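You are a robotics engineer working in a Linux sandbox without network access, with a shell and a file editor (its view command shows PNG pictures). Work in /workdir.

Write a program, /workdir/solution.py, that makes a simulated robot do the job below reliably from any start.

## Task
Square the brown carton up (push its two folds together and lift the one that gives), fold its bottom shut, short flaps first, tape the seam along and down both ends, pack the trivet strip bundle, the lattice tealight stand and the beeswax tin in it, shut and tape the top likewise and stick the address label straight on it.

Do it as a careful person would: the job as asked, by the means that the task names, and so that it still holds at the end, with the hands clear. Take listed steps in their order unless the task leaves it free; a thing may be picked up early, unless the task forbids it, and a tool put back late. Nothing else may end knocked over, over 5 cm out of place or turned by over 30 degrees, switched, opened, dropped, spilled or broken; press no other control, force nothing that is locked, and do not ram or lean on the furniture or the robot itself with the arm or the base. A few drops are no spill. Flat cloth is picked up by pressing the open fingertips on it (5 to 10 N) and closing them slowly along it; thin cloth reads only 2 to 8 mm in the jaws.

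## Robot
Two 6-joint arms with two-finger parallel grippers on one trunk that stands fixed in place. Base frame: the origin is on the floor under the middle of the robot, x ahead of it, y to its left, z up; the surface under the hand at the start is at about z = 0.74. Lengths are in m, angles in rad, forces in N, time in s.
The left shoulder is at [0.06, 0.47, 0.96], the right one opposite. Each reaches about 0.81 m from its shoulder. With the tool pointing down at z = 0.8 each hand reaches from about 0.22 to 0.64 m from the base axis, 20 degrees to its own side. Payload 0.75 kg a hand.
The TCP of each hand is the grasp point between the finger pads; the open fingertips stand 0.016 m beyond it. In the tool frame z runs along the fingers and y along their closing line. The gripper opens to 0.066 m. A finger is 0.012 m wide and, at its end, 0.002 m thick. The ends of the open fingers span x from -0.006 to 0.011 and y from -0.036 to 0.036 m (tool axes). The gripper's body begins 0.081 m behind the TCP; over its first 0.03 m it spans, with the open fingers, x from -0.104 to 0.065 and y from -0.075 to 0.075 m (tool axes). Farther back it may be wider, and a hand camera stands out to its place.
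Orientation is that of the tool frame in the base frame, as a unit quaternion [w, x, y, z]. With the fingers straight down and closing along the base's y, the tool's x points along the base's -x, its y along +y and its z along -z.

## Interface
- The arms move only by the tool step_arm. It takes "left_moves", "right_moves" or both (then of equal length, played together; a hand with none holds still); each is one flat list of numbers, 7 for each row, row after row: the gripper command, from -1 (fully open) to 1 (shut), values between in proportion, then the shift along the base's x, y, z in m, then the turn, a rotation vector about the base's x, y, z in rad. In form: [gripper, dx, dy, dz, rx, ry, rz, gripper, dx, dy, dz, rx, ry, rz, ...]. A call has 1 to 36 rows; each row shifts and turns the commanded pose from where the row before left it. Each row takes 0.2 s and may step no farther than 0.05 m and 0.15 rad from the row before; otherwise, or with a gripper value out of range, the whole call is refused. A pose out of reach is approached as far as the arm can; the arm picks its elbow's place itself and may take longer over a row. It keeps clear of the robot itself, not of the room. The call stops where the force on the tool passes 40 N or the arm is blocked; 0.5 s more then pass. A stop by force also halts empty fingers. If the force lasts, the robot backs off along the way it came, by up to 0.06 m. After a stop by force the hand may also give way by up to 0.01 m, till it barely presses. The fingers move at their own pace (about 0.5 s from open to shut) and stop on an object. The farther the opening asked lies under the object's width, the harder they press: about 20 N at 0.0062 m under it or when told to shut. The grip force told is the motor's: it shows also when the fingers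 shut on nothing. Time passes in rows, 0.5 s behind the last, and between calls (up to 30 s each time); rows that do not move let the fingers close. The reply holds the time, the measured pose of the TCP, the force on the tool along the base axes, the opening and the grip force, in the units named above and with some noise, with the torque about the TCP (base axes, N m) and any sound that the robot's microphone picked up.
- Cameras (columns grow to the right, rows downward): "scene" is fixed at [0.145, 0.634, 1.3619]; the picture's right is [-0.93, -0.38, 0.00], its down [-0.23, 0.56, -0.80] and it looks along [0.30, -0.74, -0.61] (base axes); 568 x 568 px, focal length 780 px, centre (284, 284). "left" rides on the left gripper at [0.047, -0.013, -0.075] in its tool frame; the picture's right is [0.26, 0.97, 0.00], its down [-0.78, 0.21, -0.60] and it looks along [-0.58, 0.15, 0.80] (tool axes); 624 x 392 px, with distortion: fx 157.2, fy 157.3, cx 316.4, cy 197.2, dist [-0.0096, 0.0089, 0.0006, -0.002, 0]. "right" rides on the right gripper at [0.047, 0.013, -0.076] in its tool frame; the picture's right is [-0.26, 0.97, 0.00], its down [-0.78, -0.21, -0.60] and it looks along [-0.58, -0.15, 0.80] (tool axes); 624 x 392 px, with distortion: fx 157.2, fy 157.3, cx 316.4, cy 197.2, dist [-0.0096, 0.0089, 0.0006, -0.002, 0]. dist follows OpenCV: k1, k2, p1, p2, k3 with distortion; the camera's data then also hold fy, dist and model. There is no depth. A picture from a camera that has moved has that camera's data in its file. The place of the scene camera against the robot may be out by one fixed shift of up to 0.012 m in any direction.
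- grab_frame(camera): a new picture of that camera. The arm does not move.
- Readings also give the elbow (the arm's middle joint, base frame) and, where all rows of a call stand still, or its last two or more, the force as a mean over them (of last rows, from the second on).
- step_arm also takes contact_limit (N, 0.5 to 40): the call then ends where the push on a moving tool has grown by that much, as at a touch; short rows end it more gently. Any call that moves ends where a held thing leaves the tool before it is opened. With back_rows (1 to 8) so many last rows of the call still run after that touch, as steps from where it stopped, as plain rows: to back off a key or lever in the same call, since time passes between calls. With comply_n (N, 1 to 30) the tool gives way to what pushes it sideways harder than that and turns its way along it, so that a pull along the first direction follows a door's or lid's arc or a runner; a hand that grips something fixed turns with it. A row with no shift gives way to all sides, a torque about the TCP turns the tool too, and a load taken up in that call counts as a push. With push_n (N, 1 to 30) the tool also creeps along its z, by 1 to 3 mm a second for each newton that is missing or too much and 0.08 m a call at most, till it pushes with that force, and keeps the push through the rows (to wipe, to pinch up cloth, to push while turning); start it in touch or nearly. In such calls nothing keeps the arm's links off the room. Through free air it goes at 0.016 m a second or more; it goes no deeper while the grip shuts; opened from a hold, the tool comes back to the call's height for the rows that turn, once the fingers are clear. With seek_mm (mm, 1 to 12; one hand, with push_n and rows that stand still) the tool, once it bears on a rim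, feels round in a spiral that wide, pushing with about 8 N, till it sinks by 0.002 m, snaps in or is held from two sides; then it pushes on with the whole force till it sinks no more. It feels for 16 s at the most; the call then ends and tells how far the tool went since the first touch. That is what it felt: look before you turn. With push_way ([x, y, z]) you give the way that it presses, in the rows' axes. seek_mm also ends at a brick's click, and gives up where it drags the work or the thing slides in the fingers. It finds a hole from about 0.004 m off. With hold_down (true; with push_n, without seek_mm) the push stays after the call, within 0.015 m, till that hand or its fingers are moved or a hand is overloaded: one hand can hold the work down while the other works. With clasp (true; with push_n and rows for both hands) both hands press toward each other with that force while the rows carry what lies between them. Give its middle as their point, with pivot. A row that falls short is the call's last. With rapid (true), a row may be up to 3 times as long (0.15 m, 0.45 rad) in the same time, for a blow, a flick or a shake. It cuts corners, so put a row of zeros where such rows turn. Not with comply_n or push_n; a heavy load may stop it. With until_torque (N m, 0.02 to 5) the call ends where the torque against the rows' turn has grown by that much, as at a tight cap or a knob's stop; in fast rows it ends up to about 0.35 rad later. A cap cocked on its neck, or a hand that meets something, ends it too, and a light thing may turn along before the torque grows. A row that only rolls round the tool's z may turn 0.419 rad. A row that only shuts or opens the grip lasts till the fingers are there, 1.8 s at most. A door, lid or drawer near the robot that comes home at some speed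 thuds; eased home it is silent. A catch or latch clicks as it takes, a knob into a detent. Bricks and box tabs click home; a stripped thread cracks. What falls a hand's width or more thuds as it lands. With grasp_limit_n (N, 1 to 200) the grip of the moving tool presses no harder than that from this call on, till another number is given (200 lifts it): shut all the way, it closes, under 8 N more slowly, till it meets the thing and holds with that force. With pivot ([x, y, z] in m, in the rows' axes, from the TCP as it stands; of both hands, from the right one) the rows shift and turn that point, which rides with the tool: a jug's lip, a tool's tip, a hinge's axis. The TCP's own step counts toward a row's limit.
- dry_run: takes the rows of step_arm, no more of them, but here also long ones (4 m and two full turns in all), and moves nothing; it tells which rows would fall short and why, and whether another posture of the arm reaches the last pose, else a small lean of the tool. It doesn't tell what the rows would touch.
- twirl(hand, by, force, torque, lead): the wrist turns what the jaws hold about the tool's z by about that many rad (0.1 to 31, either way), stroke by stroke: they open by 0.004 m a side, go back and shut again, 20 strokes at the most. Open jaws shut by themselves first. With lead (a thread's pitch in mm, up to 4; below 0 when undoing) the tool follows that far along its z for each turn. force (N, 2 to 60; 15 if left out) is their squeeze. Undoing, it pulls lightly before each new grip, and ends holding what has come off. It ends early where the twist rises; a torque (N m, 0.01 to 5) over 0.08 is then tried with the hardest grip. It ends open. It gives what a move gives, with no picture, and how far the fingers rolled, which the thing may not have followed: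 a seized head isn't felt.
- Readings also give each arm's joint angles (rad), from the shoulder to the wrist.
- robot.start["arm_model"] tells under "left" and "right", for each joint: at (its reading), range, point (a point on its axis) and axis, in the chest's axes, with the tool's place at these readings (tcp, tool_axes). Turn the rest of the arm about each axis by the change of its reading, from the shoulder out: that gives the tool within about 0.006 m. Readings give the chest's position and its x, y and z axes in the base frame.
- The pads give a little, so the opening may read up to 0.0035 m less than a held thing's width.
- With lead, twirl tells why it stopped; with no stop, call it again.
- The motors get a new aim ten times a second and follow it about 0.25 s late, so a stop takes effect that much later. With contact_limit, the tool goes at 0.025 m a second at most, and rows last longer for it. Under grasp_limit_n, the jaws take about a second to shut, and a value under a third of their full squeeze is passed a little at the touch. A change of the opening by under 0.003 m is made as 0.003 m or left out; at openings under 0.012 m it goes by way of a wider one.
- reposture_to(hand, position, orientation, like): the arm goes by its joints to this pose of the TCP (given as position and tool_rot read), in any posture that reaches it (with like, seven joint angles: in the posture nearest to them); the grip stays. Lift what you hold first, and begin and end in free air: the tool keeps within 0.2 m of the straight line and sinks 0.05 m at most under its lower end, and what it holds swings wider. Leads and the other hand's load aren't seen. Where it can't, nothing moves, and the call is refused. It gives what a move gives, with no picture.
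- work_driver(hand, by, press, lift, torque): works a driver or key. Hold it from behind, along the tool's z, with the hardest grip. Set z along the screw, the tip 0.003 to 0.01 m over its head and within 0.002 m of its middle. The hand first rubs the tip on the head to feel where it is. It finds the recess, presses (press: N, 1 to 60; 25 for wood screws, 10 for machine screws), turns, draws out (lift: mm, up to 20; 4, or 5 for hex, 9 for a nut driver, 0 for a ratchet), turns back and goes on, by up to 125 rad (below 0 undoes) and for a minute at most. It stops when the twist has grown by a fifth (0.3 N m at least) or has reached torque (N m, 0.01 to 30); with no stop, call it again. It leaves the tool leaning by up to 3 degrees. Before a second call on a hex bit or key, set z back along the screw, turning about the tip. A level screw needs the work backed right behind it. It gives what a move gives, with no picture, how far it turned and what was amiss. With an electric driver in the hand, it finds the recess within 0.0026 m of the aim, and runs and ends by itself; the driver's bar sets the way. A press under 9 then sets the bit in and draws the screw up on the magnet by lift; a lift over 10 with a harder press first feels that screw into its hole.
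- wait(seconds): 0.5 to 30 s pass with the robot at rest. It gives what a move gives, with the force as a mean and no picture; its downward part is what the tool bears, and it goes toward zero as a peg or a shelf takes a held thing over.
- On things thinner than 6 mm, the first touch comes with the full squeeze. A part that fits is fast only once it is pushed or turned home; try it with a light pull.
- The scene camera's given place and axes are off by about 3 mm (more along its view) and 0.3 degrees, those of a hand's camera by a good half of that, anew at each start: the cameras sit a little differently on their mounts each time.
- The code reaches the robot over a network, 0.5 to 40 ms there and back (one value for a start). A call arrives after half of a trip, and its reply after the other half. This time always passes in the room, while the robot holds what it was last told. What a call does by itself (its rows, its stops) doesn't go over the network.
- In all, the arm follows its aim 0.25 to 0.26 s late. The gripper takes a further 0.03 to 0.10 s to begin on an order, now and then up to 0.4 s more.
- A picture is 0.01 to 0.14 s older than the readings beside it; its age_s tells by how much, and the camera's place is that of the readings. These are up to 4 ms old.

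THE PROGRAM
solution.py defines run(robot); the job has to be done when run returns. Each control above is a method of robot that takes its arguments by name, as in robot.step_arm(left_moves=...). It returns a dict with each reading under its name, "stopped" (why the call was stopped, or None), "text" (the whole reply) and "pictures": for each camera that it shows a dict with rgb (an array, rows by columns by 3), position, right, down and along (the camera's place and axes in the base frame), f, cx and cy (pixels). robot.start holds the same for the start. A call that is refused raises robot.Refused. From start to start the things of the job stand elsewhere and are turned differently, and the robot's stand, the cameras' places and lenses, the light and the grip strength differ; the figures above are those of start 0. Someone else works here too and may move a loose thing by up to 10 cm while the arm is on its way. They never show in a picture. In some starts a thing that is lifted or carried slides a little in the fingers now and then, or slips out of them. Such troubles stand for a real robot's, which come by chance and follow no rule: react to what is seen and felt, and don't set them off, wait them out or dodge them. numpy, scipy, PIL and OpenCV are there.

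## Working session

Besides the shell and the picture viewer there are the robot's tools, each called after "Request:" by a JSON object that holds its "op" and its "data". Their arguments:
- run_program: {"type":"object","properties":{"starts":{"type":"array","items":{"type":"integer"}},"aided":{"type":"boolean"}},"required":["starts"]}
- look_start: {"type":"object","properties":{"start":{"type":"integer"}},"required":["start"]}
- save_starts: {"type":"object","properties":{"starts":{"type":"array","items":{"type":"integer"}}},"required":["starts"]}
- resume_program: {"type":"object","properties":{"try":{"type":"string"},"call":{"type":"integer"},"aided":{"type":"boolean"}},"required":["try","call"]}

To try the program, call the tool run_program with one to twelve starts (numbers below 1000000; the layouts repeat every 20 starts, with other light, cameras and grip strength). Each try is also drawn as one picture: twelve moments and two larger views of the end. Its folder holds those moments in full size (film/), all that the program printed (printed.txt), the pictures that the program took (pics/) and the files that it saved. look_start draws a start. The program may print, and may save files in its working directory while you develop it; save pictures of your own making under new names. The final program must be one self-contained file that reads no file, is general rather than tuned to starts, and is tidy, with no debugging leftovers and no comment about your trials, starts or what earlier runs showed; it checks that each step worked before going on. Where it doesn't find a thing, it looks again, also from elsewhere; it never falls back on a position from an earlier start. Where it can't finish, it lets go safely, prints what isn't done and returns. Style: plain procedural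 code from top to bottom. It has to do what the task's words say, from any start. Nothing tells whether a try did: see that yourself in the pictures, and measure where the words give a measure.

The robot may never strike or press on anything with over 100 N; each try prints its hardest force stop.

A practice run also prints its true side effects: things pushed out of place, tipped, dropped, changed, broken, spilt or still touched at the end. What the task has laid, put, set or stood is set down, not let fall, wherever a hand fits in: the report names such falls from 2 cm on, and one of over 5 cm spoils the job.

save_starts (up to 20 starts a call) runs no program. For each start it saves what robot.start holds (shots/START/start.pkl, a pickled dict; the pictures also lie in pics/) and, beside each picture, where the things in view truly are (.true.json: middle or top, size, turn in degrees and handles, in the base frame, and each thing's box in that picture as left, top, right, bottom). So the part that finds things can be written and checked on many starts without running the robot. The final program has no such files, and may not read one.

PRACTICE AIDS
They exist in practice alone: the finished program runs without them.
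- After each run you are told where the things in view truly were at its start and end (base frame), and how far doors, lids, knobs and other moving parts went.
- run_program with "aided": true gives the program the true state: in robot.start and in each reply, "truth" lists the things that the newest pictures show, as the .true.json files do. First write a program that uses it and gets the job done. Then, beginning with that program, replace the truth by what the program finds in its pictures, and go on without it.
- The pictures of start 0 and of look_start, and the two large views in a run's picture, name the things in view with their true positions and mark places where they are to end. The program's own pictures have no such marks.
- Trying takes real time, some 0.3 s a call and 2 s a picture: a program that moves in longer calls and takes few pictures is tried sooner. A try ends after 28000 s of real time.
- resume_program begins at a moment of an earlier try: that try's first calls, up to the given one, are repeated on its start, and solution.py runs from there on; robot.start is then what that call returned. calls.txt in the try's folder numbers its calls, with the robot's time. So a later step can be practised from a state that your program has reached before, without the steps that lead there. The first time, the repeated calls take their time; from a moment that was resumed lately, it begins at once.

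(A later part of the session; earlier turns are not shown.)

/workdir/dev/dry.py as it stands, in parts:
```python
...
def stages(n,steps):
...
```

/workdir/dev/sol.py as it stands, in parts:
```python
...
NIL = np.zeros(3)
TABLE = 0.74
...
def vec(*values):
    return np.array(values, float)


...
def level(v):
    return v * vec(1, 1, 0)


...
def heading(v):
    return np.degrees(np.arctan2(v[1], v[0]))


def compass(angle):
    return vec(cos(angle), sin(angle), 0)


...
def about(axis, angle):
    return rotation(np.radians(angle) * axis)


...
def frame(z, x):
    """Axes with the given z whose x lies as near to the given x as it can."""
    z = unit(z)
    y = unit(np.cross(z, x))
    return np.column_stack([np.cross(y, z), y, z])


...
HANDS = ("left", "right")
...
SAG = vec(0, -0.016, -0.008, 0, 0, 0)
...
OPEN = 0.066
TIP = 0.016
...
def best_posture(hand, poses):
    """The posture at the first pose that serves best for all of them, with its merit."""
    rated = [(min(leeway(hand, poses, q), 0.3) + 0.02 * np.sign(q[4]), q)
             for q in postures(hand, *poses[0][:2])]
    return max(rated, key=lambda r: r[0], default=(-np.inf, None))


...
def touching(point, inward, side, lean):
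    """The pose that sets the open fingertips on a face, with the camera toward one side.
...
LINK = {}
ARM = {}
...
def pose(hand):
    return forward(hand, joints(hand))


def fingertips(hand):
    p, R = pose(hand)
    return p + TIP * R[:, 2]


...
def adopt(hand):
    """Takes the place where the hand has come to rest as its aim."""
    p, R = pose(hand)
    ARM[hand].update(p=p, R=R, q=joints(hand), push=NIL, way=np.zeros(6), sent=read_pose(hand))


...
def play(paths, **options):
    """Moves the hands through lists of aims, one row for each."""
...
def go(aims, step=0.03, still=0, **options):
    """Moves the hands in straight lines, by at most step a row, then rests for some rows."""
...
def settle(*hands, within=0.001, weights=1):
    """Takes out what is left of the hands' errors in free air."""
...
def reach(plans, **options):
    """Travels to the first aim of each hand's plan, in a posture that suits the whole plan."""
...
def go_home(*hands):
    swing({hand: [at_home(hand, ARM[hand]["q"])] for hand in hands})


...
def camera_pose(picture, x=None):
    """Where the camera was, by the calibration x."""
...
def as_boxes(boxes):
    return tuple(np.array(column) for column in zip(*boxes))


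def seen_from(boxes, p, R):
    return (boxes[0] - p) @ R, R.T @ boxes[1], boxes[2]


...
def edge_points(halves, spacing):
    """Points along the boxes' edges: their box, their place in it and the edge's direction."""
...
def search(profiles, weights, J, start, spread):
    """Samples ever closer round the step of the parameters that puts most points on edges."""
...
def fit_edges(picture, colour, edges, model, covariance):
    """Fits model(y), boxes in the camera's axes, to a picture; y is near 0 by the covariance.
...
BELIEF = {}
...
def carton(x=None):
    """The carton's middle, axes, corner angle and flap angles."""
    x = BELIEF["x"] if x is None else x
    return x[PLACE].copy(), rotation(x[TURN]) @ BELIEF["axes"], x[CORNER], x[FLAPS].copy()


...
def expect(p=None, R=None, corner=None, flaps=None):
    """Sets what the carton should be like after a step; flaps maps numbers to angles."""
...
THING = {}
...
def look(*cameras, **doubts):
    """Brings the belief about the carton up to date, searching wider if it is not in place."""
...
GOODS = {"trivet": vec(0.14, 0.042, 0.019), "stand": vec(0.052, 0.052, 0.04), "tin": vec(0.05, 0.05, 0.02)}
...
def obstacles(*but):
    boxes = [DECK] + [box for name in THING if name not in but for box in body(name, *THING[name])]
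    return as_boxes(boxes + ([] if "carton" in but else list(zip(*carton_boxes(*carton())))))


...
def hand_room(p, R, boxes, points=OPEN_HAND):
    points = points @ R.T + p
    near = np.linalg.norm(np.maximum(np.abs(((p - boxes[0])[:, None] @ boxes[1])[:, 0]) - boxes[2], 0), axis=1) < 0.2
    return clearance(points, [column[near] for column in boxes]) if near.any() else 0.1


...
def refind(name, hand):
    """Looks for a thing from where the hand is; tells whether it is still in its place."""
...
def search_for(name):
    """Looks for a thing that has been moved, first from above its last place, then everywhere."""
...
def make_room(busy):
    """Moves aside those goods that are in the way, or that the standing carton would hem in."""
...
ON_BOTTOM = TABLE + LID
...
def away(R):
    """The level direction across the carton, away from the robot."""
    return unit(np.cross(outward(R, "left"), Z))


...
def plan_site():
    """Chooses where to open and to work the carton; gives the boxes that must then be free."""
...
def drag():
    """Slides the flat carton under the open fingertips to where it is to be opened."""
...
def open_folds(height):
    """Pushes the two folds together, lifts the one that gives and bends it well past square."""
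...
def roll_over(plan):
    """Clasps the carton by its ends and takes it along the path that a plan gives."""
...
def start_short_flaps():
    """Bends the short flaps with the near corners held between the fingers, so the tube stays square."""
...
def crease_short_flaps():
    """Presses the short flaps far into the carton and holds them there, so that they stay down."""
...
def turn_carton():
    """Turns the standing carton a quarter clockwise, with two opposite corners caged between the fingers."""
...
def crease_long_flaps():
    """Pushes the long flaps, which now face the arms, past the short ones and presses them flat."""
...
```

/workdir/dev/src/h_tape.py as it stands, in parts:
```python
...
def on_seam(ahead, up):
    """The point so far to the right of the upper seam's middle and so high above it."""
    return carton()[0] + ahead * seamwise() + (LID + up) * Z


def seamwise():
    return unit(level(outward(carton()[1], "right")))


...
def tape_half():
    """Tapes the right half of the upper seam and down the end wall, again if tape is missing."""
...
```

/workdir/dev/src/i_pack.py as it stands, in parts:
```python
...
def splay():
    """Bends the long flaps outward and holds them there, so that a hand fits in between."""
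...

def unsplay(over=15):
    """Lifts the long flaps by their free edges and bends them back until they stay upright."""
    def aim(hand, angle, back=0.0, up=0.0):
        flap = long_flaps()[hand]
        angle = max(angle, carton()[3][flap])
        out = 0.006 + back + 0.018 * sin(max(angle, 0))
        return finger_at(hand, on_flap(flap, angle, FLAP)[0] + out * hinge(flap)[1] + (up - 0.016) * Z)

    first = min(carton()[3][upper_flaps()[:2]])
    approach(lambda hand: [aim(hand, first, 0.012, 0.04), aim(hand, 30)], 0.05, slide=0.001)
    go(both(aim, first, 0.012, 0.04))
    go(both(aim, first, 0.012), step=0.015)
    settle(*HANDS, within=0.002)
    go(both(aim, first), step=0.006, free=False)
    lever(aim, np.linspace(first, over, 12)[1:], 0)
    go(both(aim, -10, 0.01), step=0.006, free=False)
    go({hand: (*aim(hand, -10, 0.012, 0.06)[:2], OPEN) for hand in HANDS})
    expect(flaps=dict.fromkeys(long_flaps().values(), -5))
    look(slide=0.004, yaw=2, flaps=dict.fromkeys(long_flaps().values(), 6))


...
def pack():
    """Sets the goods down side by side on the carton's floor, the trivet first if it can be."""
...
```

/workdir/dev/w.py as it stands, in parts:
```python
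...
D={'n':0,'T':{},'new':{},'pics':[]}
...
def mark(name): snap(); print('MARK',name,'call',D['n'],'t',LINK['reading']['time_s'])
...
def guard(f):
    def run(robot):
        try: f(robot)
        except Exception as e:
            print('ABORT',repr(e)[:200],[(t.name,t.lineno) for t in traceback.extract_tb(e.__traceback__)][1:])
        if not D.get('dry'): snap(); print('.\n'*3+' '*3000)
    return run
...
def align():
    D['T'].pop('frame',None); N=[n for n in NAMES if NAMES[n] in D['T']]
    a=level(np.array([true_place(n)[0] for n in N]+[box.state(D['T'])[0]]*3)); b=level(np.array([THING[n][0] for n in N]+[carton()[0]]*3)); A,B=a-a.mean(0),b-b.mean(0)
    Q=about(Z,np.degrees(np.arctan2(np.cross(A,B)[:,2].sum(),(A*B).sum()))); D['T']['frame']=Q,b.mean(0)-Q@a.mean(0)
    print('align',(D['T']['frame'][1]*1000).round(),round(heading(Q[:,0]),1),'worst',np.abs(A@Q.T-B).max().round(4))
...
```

View /tmp/m.png

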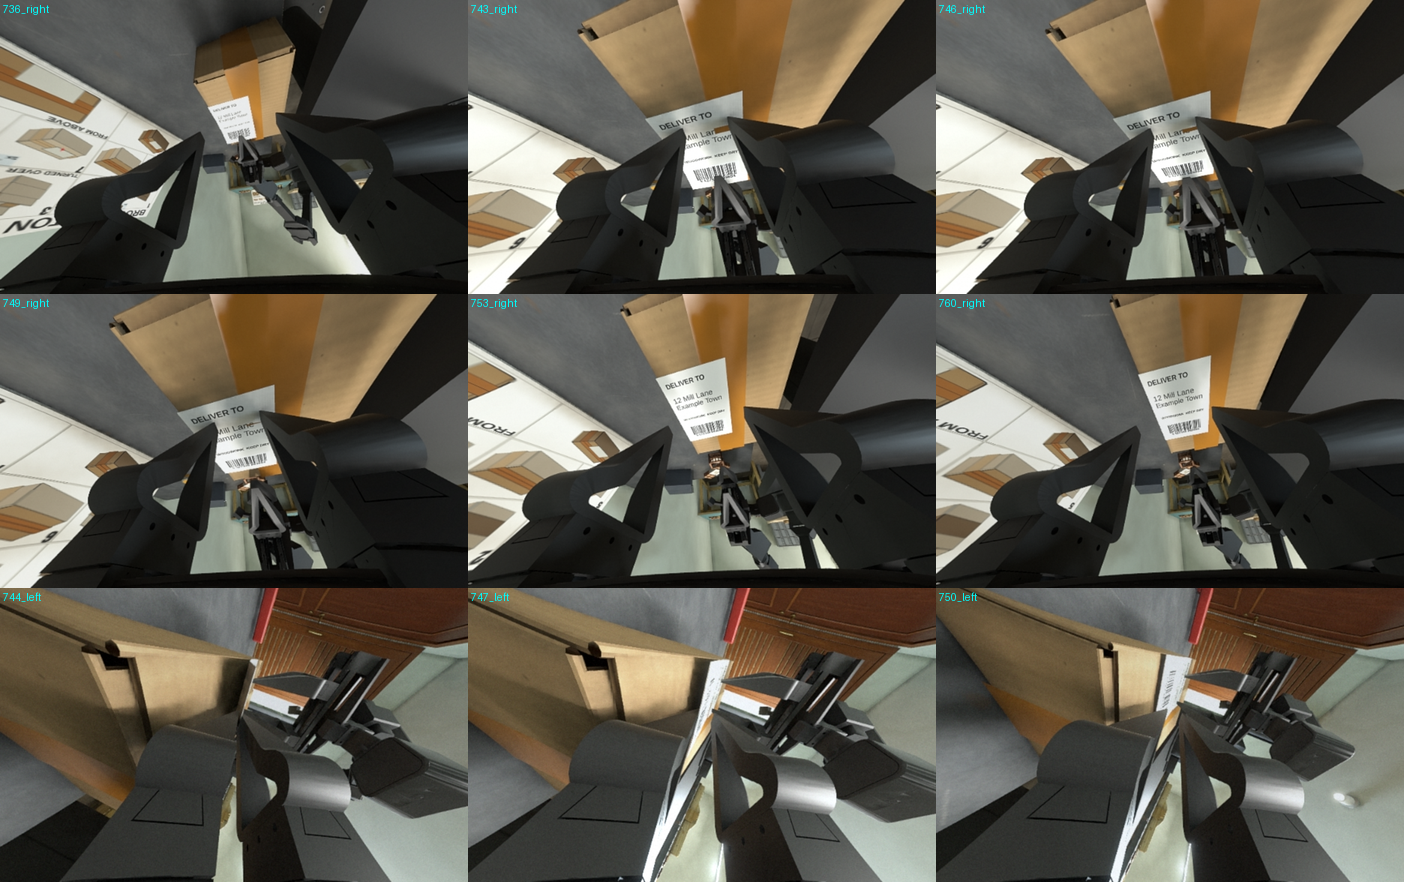

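```bash
cd /workdir
cat > dev/src/j_label.py <<'E'
# ---------------------------------------------------------------- the label
# A place of the label is its middle and the direction away from the end that is pinched.
# A pinch is the pitch and the twist of the left hand against it, and the side of the camera.

LABEL = vec(0.057, 0.038, 0.0002)
PINCHES = list(itertools.product((20, 24), (0, -12, -24, -36), (1, -1)))
FEEDER, PINCHED, HANGING = 0.075, 0.016, 0.098


def pinch_aim(middle, way, pinch, back=0.0, gap=None):
    pitch, twist, side = pinch
    R = about(np.cross(Z, way), pitch) @ about(Z, twist) @ frame(way, side * np.cross(Z, way))
    return middle - (LABEL[0] - PINCHED) * way - R @ vec(0.0025, 0, TIP + back), R, gap


def label_goal():
    return on_seam(0, 0) + 0.027 * away(carton()[1]), seamwise()


def dab_aim(ahead, up, gap, force=0.0):
    """The right fingertips on the label, so far to the right of its middle."""
    middle, way = label_goal()
    return *touching(middle + ahead * way + up * Z, -Z, way, 12), gap, -force * Z


def peel_label():
    """Pinches the end that stands out of the feeder and brings the label over the carton."""
    def path(pinch):
        (place, yaw), (goal, along) = THING["label"], label_goal()
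        middle, way = place + (TABLE + FEEDER) * Z, compass(yaw)
        free = middle - 0.02 * way + 0.11 * Z
        steps = [(middle - 0.03 * way + 0.09 * Z, way), (middle - 0.03 * way, way), (middle, way),
                 (middle - 0.015 * way + 0.015 * Z, way), (middle - 0.025 * way + 0.05 * Z, way)]
        steps += [(free + t * level(goal - free), compass(yaw + t * (heading(along) - yaw))) for t in np.linspace(0, 1, 20)]
        return [pinch_aim(*step, pinch) for step in steps + [(goal, along)]]

    def merit(pinch):
        room = hand_room(*path(pinch)[1][:2], obstacles("label"))
        return min(best_posture("left", path(pinch))[0], 0.15, 10 * room) + 0.002 * pinch[1]

    for _ in range(3):
        pinch = max(PINCHES, key=merit)
        reach({"left": [(*path(pinch)[0][:2], OPEN), *path(pinch)]})
        if refind("label", "left"):
            break
        search_for("label")
    else:
        raise RuntimeError("the label does not lie still")
    aims = path(pinch)
    go({"left": (*aims[1][:2], 0.024)})
    settle("left")
    go({"left": aims[2]}, step=0.01)
    go({"left": (None, None, 0)}, still=3, free=False)
    for aim in aims[3:6]:
        go({"left": aim}, step=0.008, free=False)
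    play({"left": aims[6:-1]})
    return pinch


def fit_label(picture, end, way, droop):
    """How far the label is shifted ahead and to the left and is turned, if the picture shows it."""
    def model(y):
        R = about(Z, heading(way)) @ about(Y, droop + y[3]) @ about(Z, y[2])
        return seen_from(as_boxes([(end + R @ vec(LABEL[0] - PINCHED + y[0], y[1], 0), R, LABEL)]), *camera_pose(picture))

    edges = edge_points(LABEL[None], 0.004)
    edges = [column[edges[1][:, 2] > 0] for column in edges]
    fit = max((fit_edges(picture, picture["white"], edges, model, np.diag(vec(0.004, 0.005, 6, 0.1 + droop / 10) ** 2))
               for _ in range(5)), key=lambda f: f["score"])
    print('   label fit',fit["y"],round(fit["share"],2))
    return fit["y"][:3] if fit["share"] > 0.5 else None


def stick_label():
    """Lays the label beside the seam from its far end on, and presses it down all over."""
    def lowered(height, gap=None, back=0.0):
        middle, way = label_goal()
        end = middle + (LABEL[0] - np.sqrt(HANGING ** 2 - height ** 2)) * way + height * Z
        way = about(Z, -askew[2]) @ way
        return pinch_aim(end + (LABEL[0] - PINCHED - askew[0]) * way - askew[1] * np.cross(Z, way), way, pinch, back, gap)

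    def view():
        return look("right", slide=0.002)[0], seamwise()

    for _ in range(3):
        go_home(*HANDS)
        pinch = peel_label()
        reach({"right": [dab_aim(0.09, 0.11, OPEN), dab_aim(0.05, 0, OPEN), dab_aim(-0.05, 0, OPEN)]})
        picture, way = view()
        askew = fit_label(picture, fingertips("left") + 0.0025 * pose("left")[1][:, 0], way, pinch[0] + 14)
        if askew is not None:
            break
    else:
        raise RuntimeError("the label is not in the hand")
    go({"left": lowered(0.064)}, step=0.01)
    settle("left")
    play({"left": [lowered(height) for height in np.linspace(0.06, 0.006, 14)]}, free=False)
    go({"right": dab_aim(0.04, 0.025, 0.04)})
    settle("right", within=0.002)
    go({"right": dab_aim(0.04, 0, 0.04, 5)}, step=0.008, still=2)
    go({"left": lowered(0.01, 0.012)}, still=2, free=False)
    go({"left": lowered(0.01, 0.012, 0.03)}, step=0.005, free=False)
    go({"left": lowered(0.03, OPEN, 0.1)})
    for gap in (0.054, 0.02):
        play({"right": [dab_aim(ahead, up, gap, force) for ahead in np.linspace(0.047, -0.047, 6)
                        for up, force in ((0.01, 0), (0.01, 0), (0.002, 0), (0, 5), (0, 5), (0.002, 0), (0.01, 0))]}, free=False)
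    go({"right": dab_aim(0.06, 0.09, OPEN)})
    picture, way = view()
    askew = fit_label(picture, label_goal()[0] - (LABEL[0] - PINCHED) * way, way, 0)
    if askew is None or abs(askew[2]) > 5:
        raise RuntimeError("the label does not lie straight")


E
cat > dev/src/z_run.py <<'E'
# ---------------------------------------------------------------- the job

def begin(robot):
    LINK.update(robot=robot, reading=robot.start)
    BELIEF.update(x=np.zeros(45), P=np.zeros((45, 45)), axes=np.eye(3))
    for hand in HANDS:
        ARM[hand] = {"gap": OPEN, "bias": SAG}
        adopt(hand)


def square_up():
    make_room(plan_site())
    drag()
    open_folds(0.0065)
    roll_over(onto_flaps)


def fold_shut():
    crease_short_flaps()
    turn_carton()
    crease_long_flaps()
    turn_carton()


def fold_bottom():
    start_short_flaps()
    fold_shut()


def tape_seam():
    tape_half()
    turn_carton()
    turn_carton()
    tape_half()


def turn_over():
    roll_over(onto_side)
    roll_over(onto_bottom)


def fill():
    splay()
    pack()
    unsplay()


STEPS = (("find the things", find_everything), ("square the carton up", square_up),
         ("fold the bottom shut", fold_bottom), ("tape the bottom", tape_seam),
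         ("turn the carton over", turn_over), ("pack the goods", fill), ("fold the top shut", fold_shut),
         ("tape the top", tape_seam), ("stick the label on", stick_label))


def run(robot):
    begin(robot)
    for done, (_, step) in enumerate(STEPS):
        step()
    go_home(*HANDS)
E
sed -i 's/def unsplay(over=15)/def unsplay(over=13)/' dev/src/i_pack.py; sed -i "/TELL(/d" dev/src/h_tape.py; dev/build; tail -5 dev/src/h_tape.py
cat > /tmp/d10.py <<'E'
import sys; sys.path.insert(0,'/workdir/dev')
from dry import *
sol.fit_label=lambda *a:NIL
for n in range(20):
    def prep():
        for g in GOODS: THING.pop(g)
        expect(vec(.32,-.17,ON_BOTTOM),about(Z,-90),90,dict.fromkeys(range(8),90)); D['ignore']=('label',)
    pk=sol.peel_label
    def lab():
        sol.peel_label=lambda:(D.__setitem__('pin',pk()),D['pin'])[1]; stick_label(); sol.peel_label=pk; return str(D['pin'])
    stages(n,[('prep',prep),('label',lab)])
E
python3 /tmp/d10.py
```

```text
        raise RuntimeError("the tape would not stick")




 0 |label room 99l lim 0.13 r 0.55 hh 34 body 14 (20, 0, -1) (1s)
 1 |label room 70l lim 0.37 r 0.51 hh 34 body 34 (20, 0, 1) (1s)
 2 |label room 70l lim 0.37 r 0.51 hh 34 body 34 (20, 0, 1) (1s)
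 3 |label room 70l lim 0.36 r 0.51 hh 34 body 34 (20, 0, 1) (1s)
 4 |label room 100l lim 0.15 r 0.58 hh 24 body 11 (24, -24, 1) (1s)
 5 |label room 70l lim 0.33 r 0.51 hh 34 body 29 (20, 0, 1) (1s)
 6 |label room 70l lim 0.37 r 0.51 hh 34 body 34 (20, 0, 1) (1s)
 7 |label room 20l lim 0.38 r 0.51 hh 25 body 37 (24, 0, 1) (1s)
 8 |label room 70l lim 0.37 r 0.51 hh 34 body 34 (20, 0, 1) (1s)
 9 |label room 70l lim 0.37 r 0.51 hh 34 body 34 (20, 0, 1) (1s)
10 |label room 70l lim 0.37 r 0.51 hh 34 body 34 (20, 0, 1) (1s)
11 |label room 70l lim 0.37 r 0.51 hh 34 body 34 (20, 0, 1) (1s)
12 |label room 19l lim 0.38 r 0.51 hh 25 body 37 (24, 0, 1) (1s)
13 |label room 70l lim 0.37 r 0.51 hh 34 body 34 (20, 0, 1) (1s)
14 |label room 100l lim 0.25 r 0.51 hh 34 body 34 (20, 0, -1) (1s)
15 |label room 70l lim 0.37 r 0.51 hh 34 body 34 (20, 0, 1) (1s)
16 |label room 70l lim 0.37 r 0.51 hh 34 body 34 (20, 0, 1) (1s)
17 |label room 100l lim 0.15 r 0.58 hh 24 body 7 (24, -24, 1) (1s)
18 |label room 99l lim 0.25 r 0.54 hh 33 body 27 (20, -12, 1) (1s)
19 |label room 100l lim 0.25 r 0.51 hh 34 body 34 (20, 0, -1) (1s)
```

```bash
cd /workdir; cat >> dev/w.py <<'E'
def marked(name):
    f=getattr(sol,name)
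    def g(*a,**k):
        r=f(*a,**k)
        if name=='find_everything' and not D.get('dry'): D['T0']=dict(D['T']); align()
        if not D.get('dry'): mark(name+(':'+a[0] if a and isinstance(a[0],str) else '')+(' -> %s'%r if isinstance(r,bool) else ''))
        return r
    g.__name__=name; setattr(sol,name,g); globals()[name]=g
for _n in 'find_everything make_room drag open_folds roll_over start_short_flaps crease_short_flaps turn_carton crease_long_flaps tape_half splay carry search_for unsplay peel_label stick_label'.split(): marked(_n)
_pp=sol.pick_and_put
def dpp(hand,width,path,boxed):
    r=_pp(hand,width,path,boxed)
    if not D.get('dry'): print('   put',hand,width,'from',path[1][0].round(3),'to',path[-1][0].round(3),'ok' if r else 'LOST')
    return r
sol.pick_and_put=dpp
E
cat > dev/s <<'E'
#!/usr/bin/env python3
# summary of the last run(s): dev/s [run]
import sys,glob,re,os
runs=sorted(glob.glob('/workdir/runs/*_start*')); pick=['%03d'%int(a) for a in sys.argv[1:]] or [os.path.basename(runs[-1])[:3]]
for d in runs:
    if os.path.basename(d)[:3] not in pick or not os.path.exists(d+'/printed.txt'): continue
    L=[l.rstrip() for l in open(d+'/printed.txt') if l.strip(' .\n')]; M=[l for l in L if l.startswith('MARK')]
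    print(os.path.basename(d),len(M),'marks; last:',M[-1][5:] if M else '')
    for l in L:
        m=re.search(r'err (\S+) (\S+) (\S+) a (\S+) c (\S+)(.*)',l); bad=False
        if m: bad=max(abs(float(m[i])) for i in (1,2,3))>5 or float(m[4])>2.5 or abs(float(m[5]))>3 or m[6].strip()
        if bad or re.search('ABORT|STOP|LOST|search_for|Not done|thud|RETRY',l): print('   ',re.sub(r'\s+',' ',l)[:230])
E
chmod +x dev/s; cat > solution.py <<'E'
import sys; sys.path.insert(0,'/workdir/dev')
from w import *
run=guard(sol.run)
E
```

```text
(no output)
```

Request:
{"op": "run_program", "data": {"starts": [41,42,46,47,50,53], "aided": true}}

```text
start 41: the program ran to its end; ended at 804 s after 417 calls; force stops 0; side effects: order kit is still touched; picture: runs/085_start41/film.png
truly, at the start (base frame, m): brown carton middle [0.283, -0.157, 0.742], turned -102.0 degrees; trivet strip bundle middle [0.407, 0.162, 0.749], turned 38.0 degrees; brown carton inside top [0.24, -0.148, 0.813], turned -102.0 degrees; lattice tealight stand middle [0.403, 0.044, 0.76], turned 45.0 degrees; beeswax tin middle [0.232, 0.049, 0.75], turned -67.0 degrees; address label middle [0.539, 0.097, 0.815], turned -96.0 degrees; brown carton left wall middle [0.291, -0.123, 0.748], turned to 2.0 degrees (shut 90.0, open 0.0); brown carton left top flap middle [0.371, -0.141, 0.748], turned to 0.0 degrees (shut 90.0, open 0.0); brown carton front top flap middle [0.367, -0.176, 0.742], turned to 0.0 degrees (shut 90.0, open 0.0); brown carton left bottom flap middle [0.21, -0.105, 0.748], turned to 0.0 degrees (shut 90.0, open 0.0); brown carton back wall middle [0.253, -0.294, 0.751], turned to 178.0 degrees (shut 90.0, open 0.0); brown carton front bottom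 flap middle [0.199, -0.139, 0.742], turned to 0.0 degrees (shut 90.0, open 0.0); brown carton back top flap middle [0.337, -0.313, 0.751], turned to 0.0 degrees (shut 90.0, open 0.0); brown carton back bottom flap middle [0.169, -0.275, 0.751], turned to 0.0 degrees (shut 90.0, open 0.0); leaflet middle [0.57, -0.262, 0.873], turned -91.0 degrees; label feeder middle [0.565, 0.095, 0.777], turned -96.0 degrees
truly, at the end (base frame, m): brown carton middle [0.401, -0.173, 0.792], turned -92.0 degrees; trivet strip bundle middle [0.353, -0.194, 0.954], turned -92.0 degrees; lattice tealight stand middle [0.403, 0.044, 0.76], turned 45.0 degrees; beeswax tin middle [0.232, 0.049, 0.75], turned -67.0 degrees; address label middle [0.539, 0.097, 0.815], turned -96.0 degrees; brown carton right top flap middle [0.326, -0.279, 0.875], turned to 0.0 degrees (shut 90.0, open 0.0); brown carton front top flap middle [0.433, -0.174, 0.86], turned to -61.4 degrees (shut 90.0, open 0.0); brown carton left top flap middle [0.333, -0.065, 0.875], turned to -0.0 degrees (shut 90.0, open 0.0); brown carton back top flap middle [0.226, -0.17, 0.86], turned to -61.1 degrees (shut 90.0, open 0.0); brown carton right wall middle [0.326, -0.279, 0.792], turned to 88.9 degrees (shut 90.0, open 0.0); brown carton back wall middle [0.258, -0.171, 0.792], turned to 91.1 degrees (shut 90.0, open 0.0); brown carton left wall middle [0.333, -0.065, 0.792], turned to 88.9 degrees (shut 90.0, open 0.0); brown carton front bottom flap middle [0.366, -0.172, 0.742], turned to 90.2 degrees (shut 90.0, open 0.0); brown carton right bottom flap middle [0.327, -0.243, 0.746], turned to 89.8 degrees (shut 90.0, open 0.0); brown carton back bottom flap middle [0.293, -0.172, 0.742], turned to 90.2 degrees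 (shut 90.0, open 0.0); brown carton left bottom flap middle [0.332, -0.101, 0.746], turned to 89.8 degrees (shut 90.0, open 0.0)
truly, parts that move: brown carton left wall turns from 90 (shut) to 0 (open) degrees: 2 at the start, 2 to 135 on the way, 88.9 at the end; brown carton left top flap turns from 90 (shut) to 0 (open) degrees: 0 at the start, 0 to 0 on the way, -0 at the end; brown carton front top flap turns from 90 (shut) to 0 (open) degrees: 0 at the start, -103.4 to 2.1 on the way, -61.4 at the end; brown carton left bottom flap turns from 90 (shut) to 0 (open) degrees: 0 at the start, 0 to 139.9 on the way, 89.8 at the end; brown carton back wall turns from 90 (shut) to 0 (open) degrees: 178 at the start, 45 to 178 on the way, 91.1 at the end; brown carton front bottom flap turns from 90 (shut) to 0 (open) degrees: 0 at the start, -1.1 to 90.5 on the way, 90.2 at the end; brown carton back top flap turns from 90 (shut) to 0 (open) degrees: 0 at the start, -102.9 to 3.1 on the way, -61.1 at the end; brown carton back bottom flap turns from 90 (shut) to 0 (open) degrees: 0 at the start, 0 to 90.5 on the way, 90.2 at the end

start 42: the program ran to its end; ended at 796 s after 407 calls; force stops 0; side effects: order wax is still touched; picture: runs/085_start42/film.png
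truly, at the start (base frame, m): brown carton middle [0.371, -0.112, 0.742], turned -94.0 degrees; trivet strip bundle middle [0.488, 0.189, 0.749], turned 120.0 degrees; brown carton inside top [0.326, -0.11, 0.813], turned -94.0 degrees; lattice tealight stand middle [0.52, 0.034, 0.76], turned -112.0 degrees; beeswax tin middle [0.327, 0.083, 0.75], turned 36.0 degrees; address label middle [0.62, 0.187, 0.815], turned -103.0 degrees; brown carton left bottom flap middle [0.291, -0.072, 0.748], turned to 0.0 degrees (shut 90.0, open 0.0); brown carton left wall middle [0.373, -0.077, 0.748], turned to 2.0 degrees (shut 90.0, open 0.0); brown carton front bottom flap middle [0.285, -0.107, 0.742], turned to 0.0 degrees (shut 90.0, open 0.0); brown carton back bottom flap middle [0.276, -0.247, 0.751], turned to 0.0 degrees (shut 90.0, open 0.0); brown carton back wall middle [0.362, -0.252, 0.751], turned to 178.0 degrees (shut 90.0, open 0.0); brown carton left top flap middle [0.455, -0.083, 0.748], turned to 0.0 degrees (shut 90.0, open 0.0); brown carton front top flap middle [0.457, -0.118, 0.742], turned to 0.0 degrees (shut 90.0, open 0.0); brown carton back top flap middle [0.448, -0.257, 0.751], turned to 0.0 degrees (shut 90.0, open 0.0); label feeder middle [0.645, 0.181, 0.777], turned -103.0 degrees; leaflet middle [0.694, -0.168, 0.873], turned -91.0 degrees
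truly, at the end (base frame, m): brown carton middle [0.401, -0.179, 0.792], turned -93.0 degrees; trivet strip bundle middle [0.353, -0.153, 0.757], turned 87.0 degrees; lattice tealight stand middle [0.52, 0.034, 0.76], turned -112.0 degrees; beeswax tin middle [0.297, -0.132, 0.956], turned -176.0 degrees; address label middle [0.62, 0.187, 0.815], turned -103.0 degrees; brown carton left top flap middle [0.336, -0.069, 0.875], turned to 0.0 degrees (shut 90.0, open 0.0); brown carton back top flap middle [0.231, -0.17, 0.866], turned to -50.2 degrees (shut 90.0, open 0.0); brown carton right top flap middle [0.323, -0.282, 0.875], turned to -0.0 degrees (shut 90.0, open 0.0); brown carton front top flap middle [0.432, -0.181, 0.862], turned to -58.4 degrees (shut 90.0, open 0.0); brown carton back wall middle [0.258, -0.172, 0.792], turned to 90.6 degrees (shut 90.0, open 0.0); brown carton left wall middle [0.336, -0.069, 0.792], turned to 89.4 degrees (shut 90.0, open 0.0); brown carton left bottom flap middle [0.334, -0.104, 0.746], turned to 89.8 degrees (shut 90.0, open 0.0); brown carton back bottom flap middle [0.294, -0.174, 0.742], turned to 90.2 degrees (shut 90.0, open 0.0); brown carton right wall middle [0.323, -0.282, 0.792], turned to 89.4 degrees (shut 90.0, open 0.0); brown carton front bottom flap middle [0.366, -0.177, 0.742], turned to 90.2 degrees (shut 90.0, open 0.0); brown carton right bottom flap middle [0.325, -0.246, 0.746], turned to 89.8 degrees (shut 90.0, open 0.0)
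truly, parts that move: brown carton left bottom flap turns from 90 (shut) to 0 (open) degrees: 0 at the start, 0 to 139.6 on the way, 89.8 at the end; brown carton left wall turns from 90 (shut) to 0 (open) degrees: 2 at the start, 2 to 135 on the way, 89.4 at the end; brown carton front bottom flap turns from 90 (shut) to 0 (open) degrees: 0 at the start, 0 to 90.5 on the way, 90.2 at the end; brown carton back bottom flap turns from 90 (shut) to 0 (open) degrees: 0 at the start, 0 to 90.5 on the way, 90.2 at the end; brown carton back wall turns from 90 (shut) to 0 (open) degrees: 178 at the start, 45 to 178 on the way, 90.6 at the end; brown carton left top flap turns from 90 (shut) to 0 (open) degrees: 0 at the start, 0 to 0 on the way, 0 at the end; brown carton front top flap turns from 90 (shut) to 0 (open) degrees: 0 at the start, -98.6 to 1.6 on the way, -58.4 at the end; brown carton back top flap turns from 90 (shut) to 0 (open) degrees: 0 at the start, -85.5 to 1.8 on the way, -50.2 at the end

start 46: the program ran to its end; ended at 198 s after 107 calls; force stops 0; side effects: none; picture: runs/085_start46/film.png
truly, at the start (base frame, m): brown carton middle [0.382, -0.193, 0.742], turned -68.0 degrees; trivet strip bundle middle [0.341, 0.129, 0.749], turned 110.0 degrees; brown carton inside top [0.34, -0.209, 0.813], turned -68.0 degrees; lattice tealight stand middle [0.515, -0.025, 0.76], turned 95.0 degrees; beeswax tin middle [0.338, 0.01, 0.75], turned 103.0 degrees; address label middle [0.494, 0.19, 0.815], turned -90.0 degrees; brown carton back wall middle [0.433, -0.323, 0.751], turned to 178.0 degrees (shut 90.0, open 0.0); brown carton back bottom flap middle [0.353, -0.354, 0.751], turned to 0.0 degrees (shut 90.0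, open 0.0); brown carton front bottom flap middle [0.301, -0.224, 0.742], turned to 0.0 degrees (shut 90.0, open 0.0); brown carton left wall middle [0.369, -0.16, 0.748], turned to 2.0 degrees (shut 90.0, open 0.0); brown carton left bottom flap middle [0.292, -0.19, 0.748], turned to 0.0 degrees (shut 90.0, open 0.0); brown carton back top flap middle [0.513, -0.291, 0.751], turned to 0.0 degrees (shut 90.0, open 0.0); brown carton front top flap middle [0.462, -0.161, 0.742], turned to 0.0 degrees (shut 90.0, open 0.0); brown carton left top flap middle [0.446, -0.13, 0.748], turned to 0.0 degrees (shut 90.0, open 0.0); label feeder middle [0.52, 0.19, 0.777], turned -90.0 degrees; red tape gun middle [0.476, -0.491, 0.769], turned 13.0 degrees
truly, at the end (base frame, m): brown carton middle [0.302, -0.121, 0.742], turned -82.0 degrees; trivet strip bundle middle [0.341, 0.129, 0.749], turned 110.0 degrees; brown carton inside top [0.258, -0.128, 0.813], turned -82.0 degrees; lattice tealight stand middle [0.512, 0.0, 0.76], turned 135.0 degrees; beeswax tin middle [0.415, 0.039, 0.75], turned 164.0 degrees; address label middle [0.494, 0.19, 0.815], turned -90.0 degrees; brown carton back wall middle [0.323, -0.26, 0.751], turned to 178.0 degrees (shut 90.0, open 0.0); brown carton back bottom flap middle [0.237, -0.272, 0.751], turned to 0.0 degrees (shut 90.0, open 0.0); brown carton back top flap middle [0.408, -0.247, 0.751], turned to 0.0 degrees (shut 90.0, open 0.0); brown carton left wall middle [0.297, -0.086, 0.748], turned to 2.0 degrees (shut 90.0, open 0.0); brown carton front bottom flap middle [0.217, -0.134, 0.742], turned to 0.0 degrees (shut 90.0, open 0.0); brown carton front top flap middle [0.388, -0.109, 0.742], turned to 0.0 degrees (shut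 90.0, open 0.0); brown carton left bottom flap middle [0.216, -0.098, 0.748], turned to 0.0 degrees (shut 90.0, open 0.0); brown carton left top flap middle [0.379, -0.075, 0.748], turned to 0.0 degrees (shut 90.0, open 0.0); red tape gun middle [0.476, -0.491, 0.769], turned 13.0 degrees; leaflet middle [0.732, -0.141, 0.873], turned -80.0 degrees
truly, parts that move: brown carton back wall turns from 90 (shut) to 0 (open) degrees: 178 at the start, 178 to 178 on the way, 178 at the end; brown carton back bottom flap turns from 90 (shut) to 0 (open) degrees: 0 at the start, 0 to 0 on the way, 0 at the end; brown carton front bottom flap turns from 90 (shut) to 0 (open) degrees: 0 at the start, 0 to 0 on the way, 0 at the end; brown carton left wall turns from 90 (shut) to 0 (open) degrees: 2 at the start, 2 to 2 on the way, 2 at the end; brown carton left bottom flap turns from 90 (shut) to 0 (open) degrees: 0 at the start, 0 to 0 on the way, 0 at the end; brown carton back top flap turns from 90 (shut) to 0 (open) degrees: 0 at the start, 0 to 0 on the way, 0 at the end; brown carton front top flap turns from 90 (shut) to 0 (open) degrees: 0 at the start, 0 to 0 on the way, 0 at the end; brown carton left top flap turns from 90 (shut) to 0 (open) degrees: 0 at the start, 0 to 0 on the way, 0 at the end

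start 47: the program ran to its end; ended at 176 s after 79 calls; force stops 0; side effects: none; picture: runs/085_start47/film.png
truly, at the start (base frame, m): brown carton middle [0.418, -0.23, 0.742], turned -76.0 degrees; trivet strip bundle middle [0.403, -0.016, 0.749], turned -155.0 degrees; brown carton inside top [0.374, -0.241, 0.813], turned -76.0 degrees; lattice tealight stand middle [0.612, -0.034, 0.76], turned -63.0 degrees; beeswax tin middle [0.298, 0.088, 0.75], turned -9.0 degrees; address label middle [0.449, 0.116, 0.815], turned -91.0 degrees; brown carton back wall middle [0.451, -0.366, 0.751], turned to 178.0 degrees (shut 90.0, open 0.0); brown carton back bottom flap middle [0.367, -0.387, 0.751], turned to 0.0 degrees (shut 90.0, open 0.0); brown carton back top flap middle [0.535, -0.346, 0.751], turned to 0.0 degrees (shut 90.0, open 0.0); label feeder middle [0.475, 0.115, 0.777], turned -91.0 degrees; brown carton front bottom flap middle [0.334, -0.251, 0.742], turned to 0.0 degrees (shut 90.0, open 0.0); brown carton left wall middle [0.409, -0.196, 0.748], turned to 2.0 degrees (shut 90.0, open 0.0); brown carton front top flap middle [0.502, -0.21, 0.742], turned to 0.0 degrees (shut 90.0, open 0.0); brown carton left bottom flap middle [0.329, -0.216, 0.748], turned to 0.0 degrees (shut 90.0, open 0.0); brown carton left top flap middle [0.49, -0.177, 0.748], turned to 0.0 degrees (shut 90.0, open 0.0); red tape gun middle [0.469, -0.632, 0.769], turned 7.0 degrees
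truly, at the end (base frame, m): brown carton middle [0.418, -0.23, 0.742], turned -76.0 degrees; trivet strip bundle middle [0.305, 0.186, 0.749], turned 0.0 degrees; brown carton inside top [0.374, -0.241, 0.813], turned -76.0 degrees; lattice tealight stand middle [0.565, -0.09, 0.76], turned -61.0 degrees; beeswax tin middle [0.298, 0.088, 0.75], turned -9.0 degrees; address label middle [0.449, 0.116, 0.815], turned -91.0 degrees; brown carton left top flap middle [0.49, -0.177, 0.748], turned to 0.0 degrees (shut 90.0, open 0.0); brown carton front top flap middle [0.502, -0.21, 0.742], turned to 0.0 degrees (shut 90.0, open 0.0); brown carton left wall middle [0.409, -0.196, 0.748], turned to 2.0 degrees (shut 90.0, open 0.0); label feeder middle [0.475, 0.115, 0.777], turned -91.0 degrees; leaflet middle [0.765, -0.272, 0.873], turned -89.0 degrees; brown carton back top flap middle [0.535, -0.346, 0.751], turned to 0.0 degrees (shut 90.0, open 0.0); brown carton left bottom flap middle [0.329, -0.216, 0.748], turned to 0.0 degrees (shut 90.0, open 0.0); brown carton front bottom flap middle [0.334, -0.251, 0.742], turned to 0.0 degrees (shut 90.0, open 0.0); brown carton back wall middle [0.451, -0.366, 0.751], turned to 178.0 degrees (shut 90.0, open 0.0); brown carton back bottom flap middle [0.367, -0.387, 0.751], turned to 0.0 degrees (shut 90.0, open 0.0)
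truly, parts that move: brown carton back wall turns from 90 (shut) to 0 (open) degrees: 178 at the start, 178 to 178 on the way, 178 at the end; brown carton back bottom flap turns from 90 (shut) to 0 (open) degrees: 0 at the start, 0 to 0 on the way, 0 at the end; brown carton back top flap turns from 90 (shut) to 0 (open) degrees: 0 at the start, 0 to 0 on the way, 0 at the end; brown carton front bottom flap turns from 90 (shut) to 0 (open) degrees: 0 at the start, 0 to 0 on the way, 0 at the end; brown carton left wall turns from 90 (shut) to 0 (open) degrees: 2 at the start, 2 to 2 on the way, 2 at the end; brown carton front top flap turns from 90 (shut) to 0 (open) degrees: 0 at the start, 0 to 0 on the way, 0 at the end; brown carton left bottom flap turns from 90 (shut) to 0 (open) degrees: 0 at the start, 0 to 0 on the way, 0 at the end; brown carton left top flap turns from 90 (shut) to 0 (open) degrees: 0 at the start, 0 to 0 on the way, 0 at the end

start 50: the program ran to its end; ended at 199 s after 97 calls; force stops 0; side effects: none; picture: runs/085_start50/film.png
truly, at the start (base frame, m): brown carton middle [0.418, -0.13, 0.742], turned 89.0 degrees; trivet strip bundle middle [0.376, 0.225, 0.749], turned -73.0 degrees; brown carton inside top [0.462, -0.131, 0.813], turned 89.0 degrees; lattice tealight stand middle [0.257, 0.16, 0.76], turned -104.0 degrees; beeswax tin middle [0.263, 0.266, 0.75], turned 165.0 degrees; address label middle [0.49, 0.25, 0.815], turned -90.0 degrees; brown carton front top flap middle [0.331, -0.129, 0.742], turned to 0.0 degrees (shut 90.0, open 0.0); brown carton left top flap middle [0.335, -0.164, 0.748], turned to 0.0 degrees (shut 90.0, open 0.0); brown carton back top flap middle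 [0.334, 0.011, 0.751], turned to 0.0 degrees (shut 90.0, open 0.0); brown carton left wall middle [0.417, -0.165, 0.748], turned to 2.0 degrees (shut 90.0, open 0.0); brown carton back wall middle [0.42, 0.01, 0.751], turned to 178.0 degrees (shut 90.0, open 0.0); brown carton left bottom flap middle [0.5, -0.167, 0.748], turned to 0.0 degrees (shut 90.0, open 0.0); brown carton front bottom flap middle [0.504, -0.132, 0.742], turned to 0.0 degrees (shut 90.0, open 0.0); brown carton back bottom flap middle [0.506, 0.008, 0.751], turned to 0.0 degrees (shut 90.0, open 0.0); label feeder middle [0.516, 0.25, 0.777], turned -90.0 degrees; leaflet middle [0.704, -0.12, 0.873], turned -90.0 degrees
truly, at the end (base frame, m): brown carton middle [0.323, -0.172, 0.742], turned 86.0 degrees; trivet strip bundle middle [0.364, 0.22, 0.749], turned 89.0 degrees; brown carton inside top [0.368, -0.175, 0.813], turned 86.0 degrees; lattice tealight stand middle [0.264, 0.205, 0.76], turned 1.0 degrees; beeswax tin middle [0.263, 0.266, 0.75], turned 165.0 degrees; address label middle [0.49, 0.25, 0.815], turned -90.0 degrees; brown carton back wall middle [0.332, -0.033, 0.751], turned to 178.0 degrees (shut 90.0, open 0.0); brown carton back top flap middle [0.246, -0.027, 0.751], turned to 0.0 degrees (shut 90.0, open 0.0); brown carton right wall middle [0.335, 0.003, 0.744], turned to 2.0 degrees (shut 90.0, open 0.0); brown carton front top flap middle [0.237, -0.167, 0.742], turned to 0.0 degrees (shut 90.0, open 0.0); brown carton left wall middle [0.321, -0.207, 0.748], turned to 2.0 degrees (shut 90.0, open 0.0); brown carton back bottom flap middle [0.419, -0.039, 0.751], turned to 0.0 degrees (shut 90.0, open 0.0); brown carton right top flap middle [0.253, 0.008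, 0.744], turned to -0.0 degrees (shut 90.0, open 0.0); brown carton left top flap middle [0.239, -0.202, 0.748], turned to 0.0 degrees (shut 90.0, open 0.0); brown carton front bottom flap middle [0.409, -0.178, 0.742], turned to 0.0 degrees (shut 90.0, open 0.0); brown carton right bottom flap middle [0.417, -0.003, 0.744], turned to -0.0 degrees (shut 90.0, open 0.0)
truly, parts that move: brown carton front top flap turns from 90 (shut) to 0 (open) degrees: 0 at the start, 0 to 0 on the way, 0 at the end; brown carton left top flap turns from 90 (shut) to 0 (open) degrees: 0 at the start, 0 to 0 on the way, 0 at the end; brown carton back top flap turns from 90 (shut) to 0 (open) degrees: 0 at the start, 0 to 0 on the way, 0 at the end; brown carton left wall turns from 90 (shut) to 0 (open) degrees: 2 at the start, 2 to 2 on the way, 2 at the end; brown carton back wall turns from 90 (shut) to 0 (open) degrees: 178 at the start, 178 to 178 on the way, 178 at the end; brown carton left bottom flap turns from 90 (shut) to 0 (open) degrees: 0 at the start, 0 to 0 on the way, 0 at the end; brown carton front bottom flap turns from 90 (shut) to 0 (open) degrees: 0 at the start, 0 to 0 on the way, 0 at the end; brown carton back bottom flap turns from 90 (shut) to 0 (open) degrees: 0 at the start, 0 to 0 on the way, 0 at the end

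start 53: the program ran to its end; ended at 125 s after 60 calls; force stops 0; side effects: none; picture: runs/085_start53/film.png
truly, at the start (base frame, m): brown carton middle [0.407, -0.123, 0.742], turned -82.0 degrees; trivet strip bundle middle [0.331, 0.087, 0.749], turned 123.0 degrees; brown carton inside top [0.363, -0.129, 0.813], turned -82.0 degrees; lattice tealight stand middle [0.489, 0.054, 0.76], turned 38.0 degrees; beeswax tin middle [0.438, 0.152, 0.75], turned 96.0 degrees; address label middle [0.579, 0.166, 0.815], turned -86.0 degrees; brown carton left bottom flap middle [0.321, -0.099, 0.748], turned to 0.0 degrees (shut 90.0, open 0.0); brown carton front bottom flap middle [0.322, -0.135, 0.742], turned to 0.0 degrees (shut 90.0, open 0.0); brown carton left wall middle [0.403, -0.088, 0.748], turned to 2.0 degrees (shut 90.0, open 0.0); brown carton back bottom flap middle [0.341, -0.273, 0.751], turned to 0.0 degrees (shut 90.0, open 0.0); brown carton back wall middle [0.426, -0.262, 0.751], turned to 178.0 degrees (shut 90.0, open 0.0); brown carton left top flap middle [0.484, -0.077, 0.748], turned to 0.0 degrees (shut 90.0, open 0.0); brown carton front top flap middle [0.493, -0.111, 0.742], turned to 0.0 degrees (shut 90.0, open 0.0); brown carton right bottom flap middle [0.349, -0.308, 0.744], turned to -0.0 degrees (shut 90.0, open 0.0); brown carton right wall middle [0.431, -0.297, 0.744], turned to 2.0 degrees (shut 90.0, open 0.0); label feeder middle [0.605, 0.168, 0.777], turned -86.0 degrees
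truly, at the end (base frame, m): trivet strip bundle middle [0.331, 0.087, 0.749], turned 123.0 degrees; brown carton inside top [0.283, -0.175, 0.813], turned -93.0 degrees; lattice tealight stand middle [0.489, 0.054, 0.76], turned 38.0 degrees; beeswax tin middle [0.438, 0.152, 0.75], turned 96.0 degrees; address label middle [0.579, 0.166, 0.815], turned -86.0 degrees; brown carton back wall middle [0.319, -0.317, 0.751], turned to 178.0 degrees (shut 90.0, open 0.0); brown carton back bottom flap middle [0.233, -0.312, 0.751], turned to 0.0 degrees (shut 90.0, open 0.0); brown carton back top flap middle [0.405, -0.322, 0.751], turned to 0.0 degrees (shut 90.0, open 0.0); brown carton left wall middle [0.33, -0.142, 0.748], turned to 2.0 degrees (shut 90.0, open 0.0); brown carton front bottom flap middle [0.241, -0.172, 0.742], turned to 0.0 degrees (shut 90.0, open 0.0); brown carton front top flap middle [0.414, -0.182, 0.742], turned to 0.0 degrees (shut 90.0, open 0.0); brown carton right top flap middle [0.4, -0.357, 0.744], turned to -0.0 degrees (shut 90.0, open 0.0); brown carton left bottom flap middle [0.247, -0.137, 0.748], turned to 0.0 degrees (shut 90.0, open 0.0); brown carton left top flap middle [0.412, -0.147, 0.748], turned to 0.0 degrees (shut 90.0, open 0.0); red tape gun middle [0.487, -0.493, 0.769], turned 0.0 degrees; leaflet middle [0.685, -0.16, 0.873], turned -90.0 degrees
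truly, parts that move: brown carton left bottom flap turns from 90 (shut) to 0 (open) degrees: 0 at the start, 0 to 0 on the way, 0 at the end; brown carton front bottom flap turns from 90 (shut) to 0 (open) degrees: 0 at the start, 0 to 0 on the way, 0 at the end; brown carton left wall turns from 90 (shut) to 0 (open) degrees: 2 at the start, 2 to 2 on the way, 2 at the end; brown carton back bottom flap turns from 90 (shut) to 0 (open) degrees: 0 at the start, 0 to 0 on the way, 0 at the end; brown carton back wall turns from 90 (shut) to 0 (open) degrees: 178 at the start, 178 to 178 on the way, 178 at the end; brown carton left top flap turns from 90 (shut) to 0 (open) degrees: 0 at the start, 0 to 0 on the way, 0 at the end; brown carton front top flap turns from 90 (shut) to 0 (open) degrees: 0 at the start, 0 to 0 on the way, 0 at the end; brown carton right bottom flap turns from 90 (shut) to 0 (open) degrees: -0 at the start, -0 to -0 on the way, -0 at the end
```

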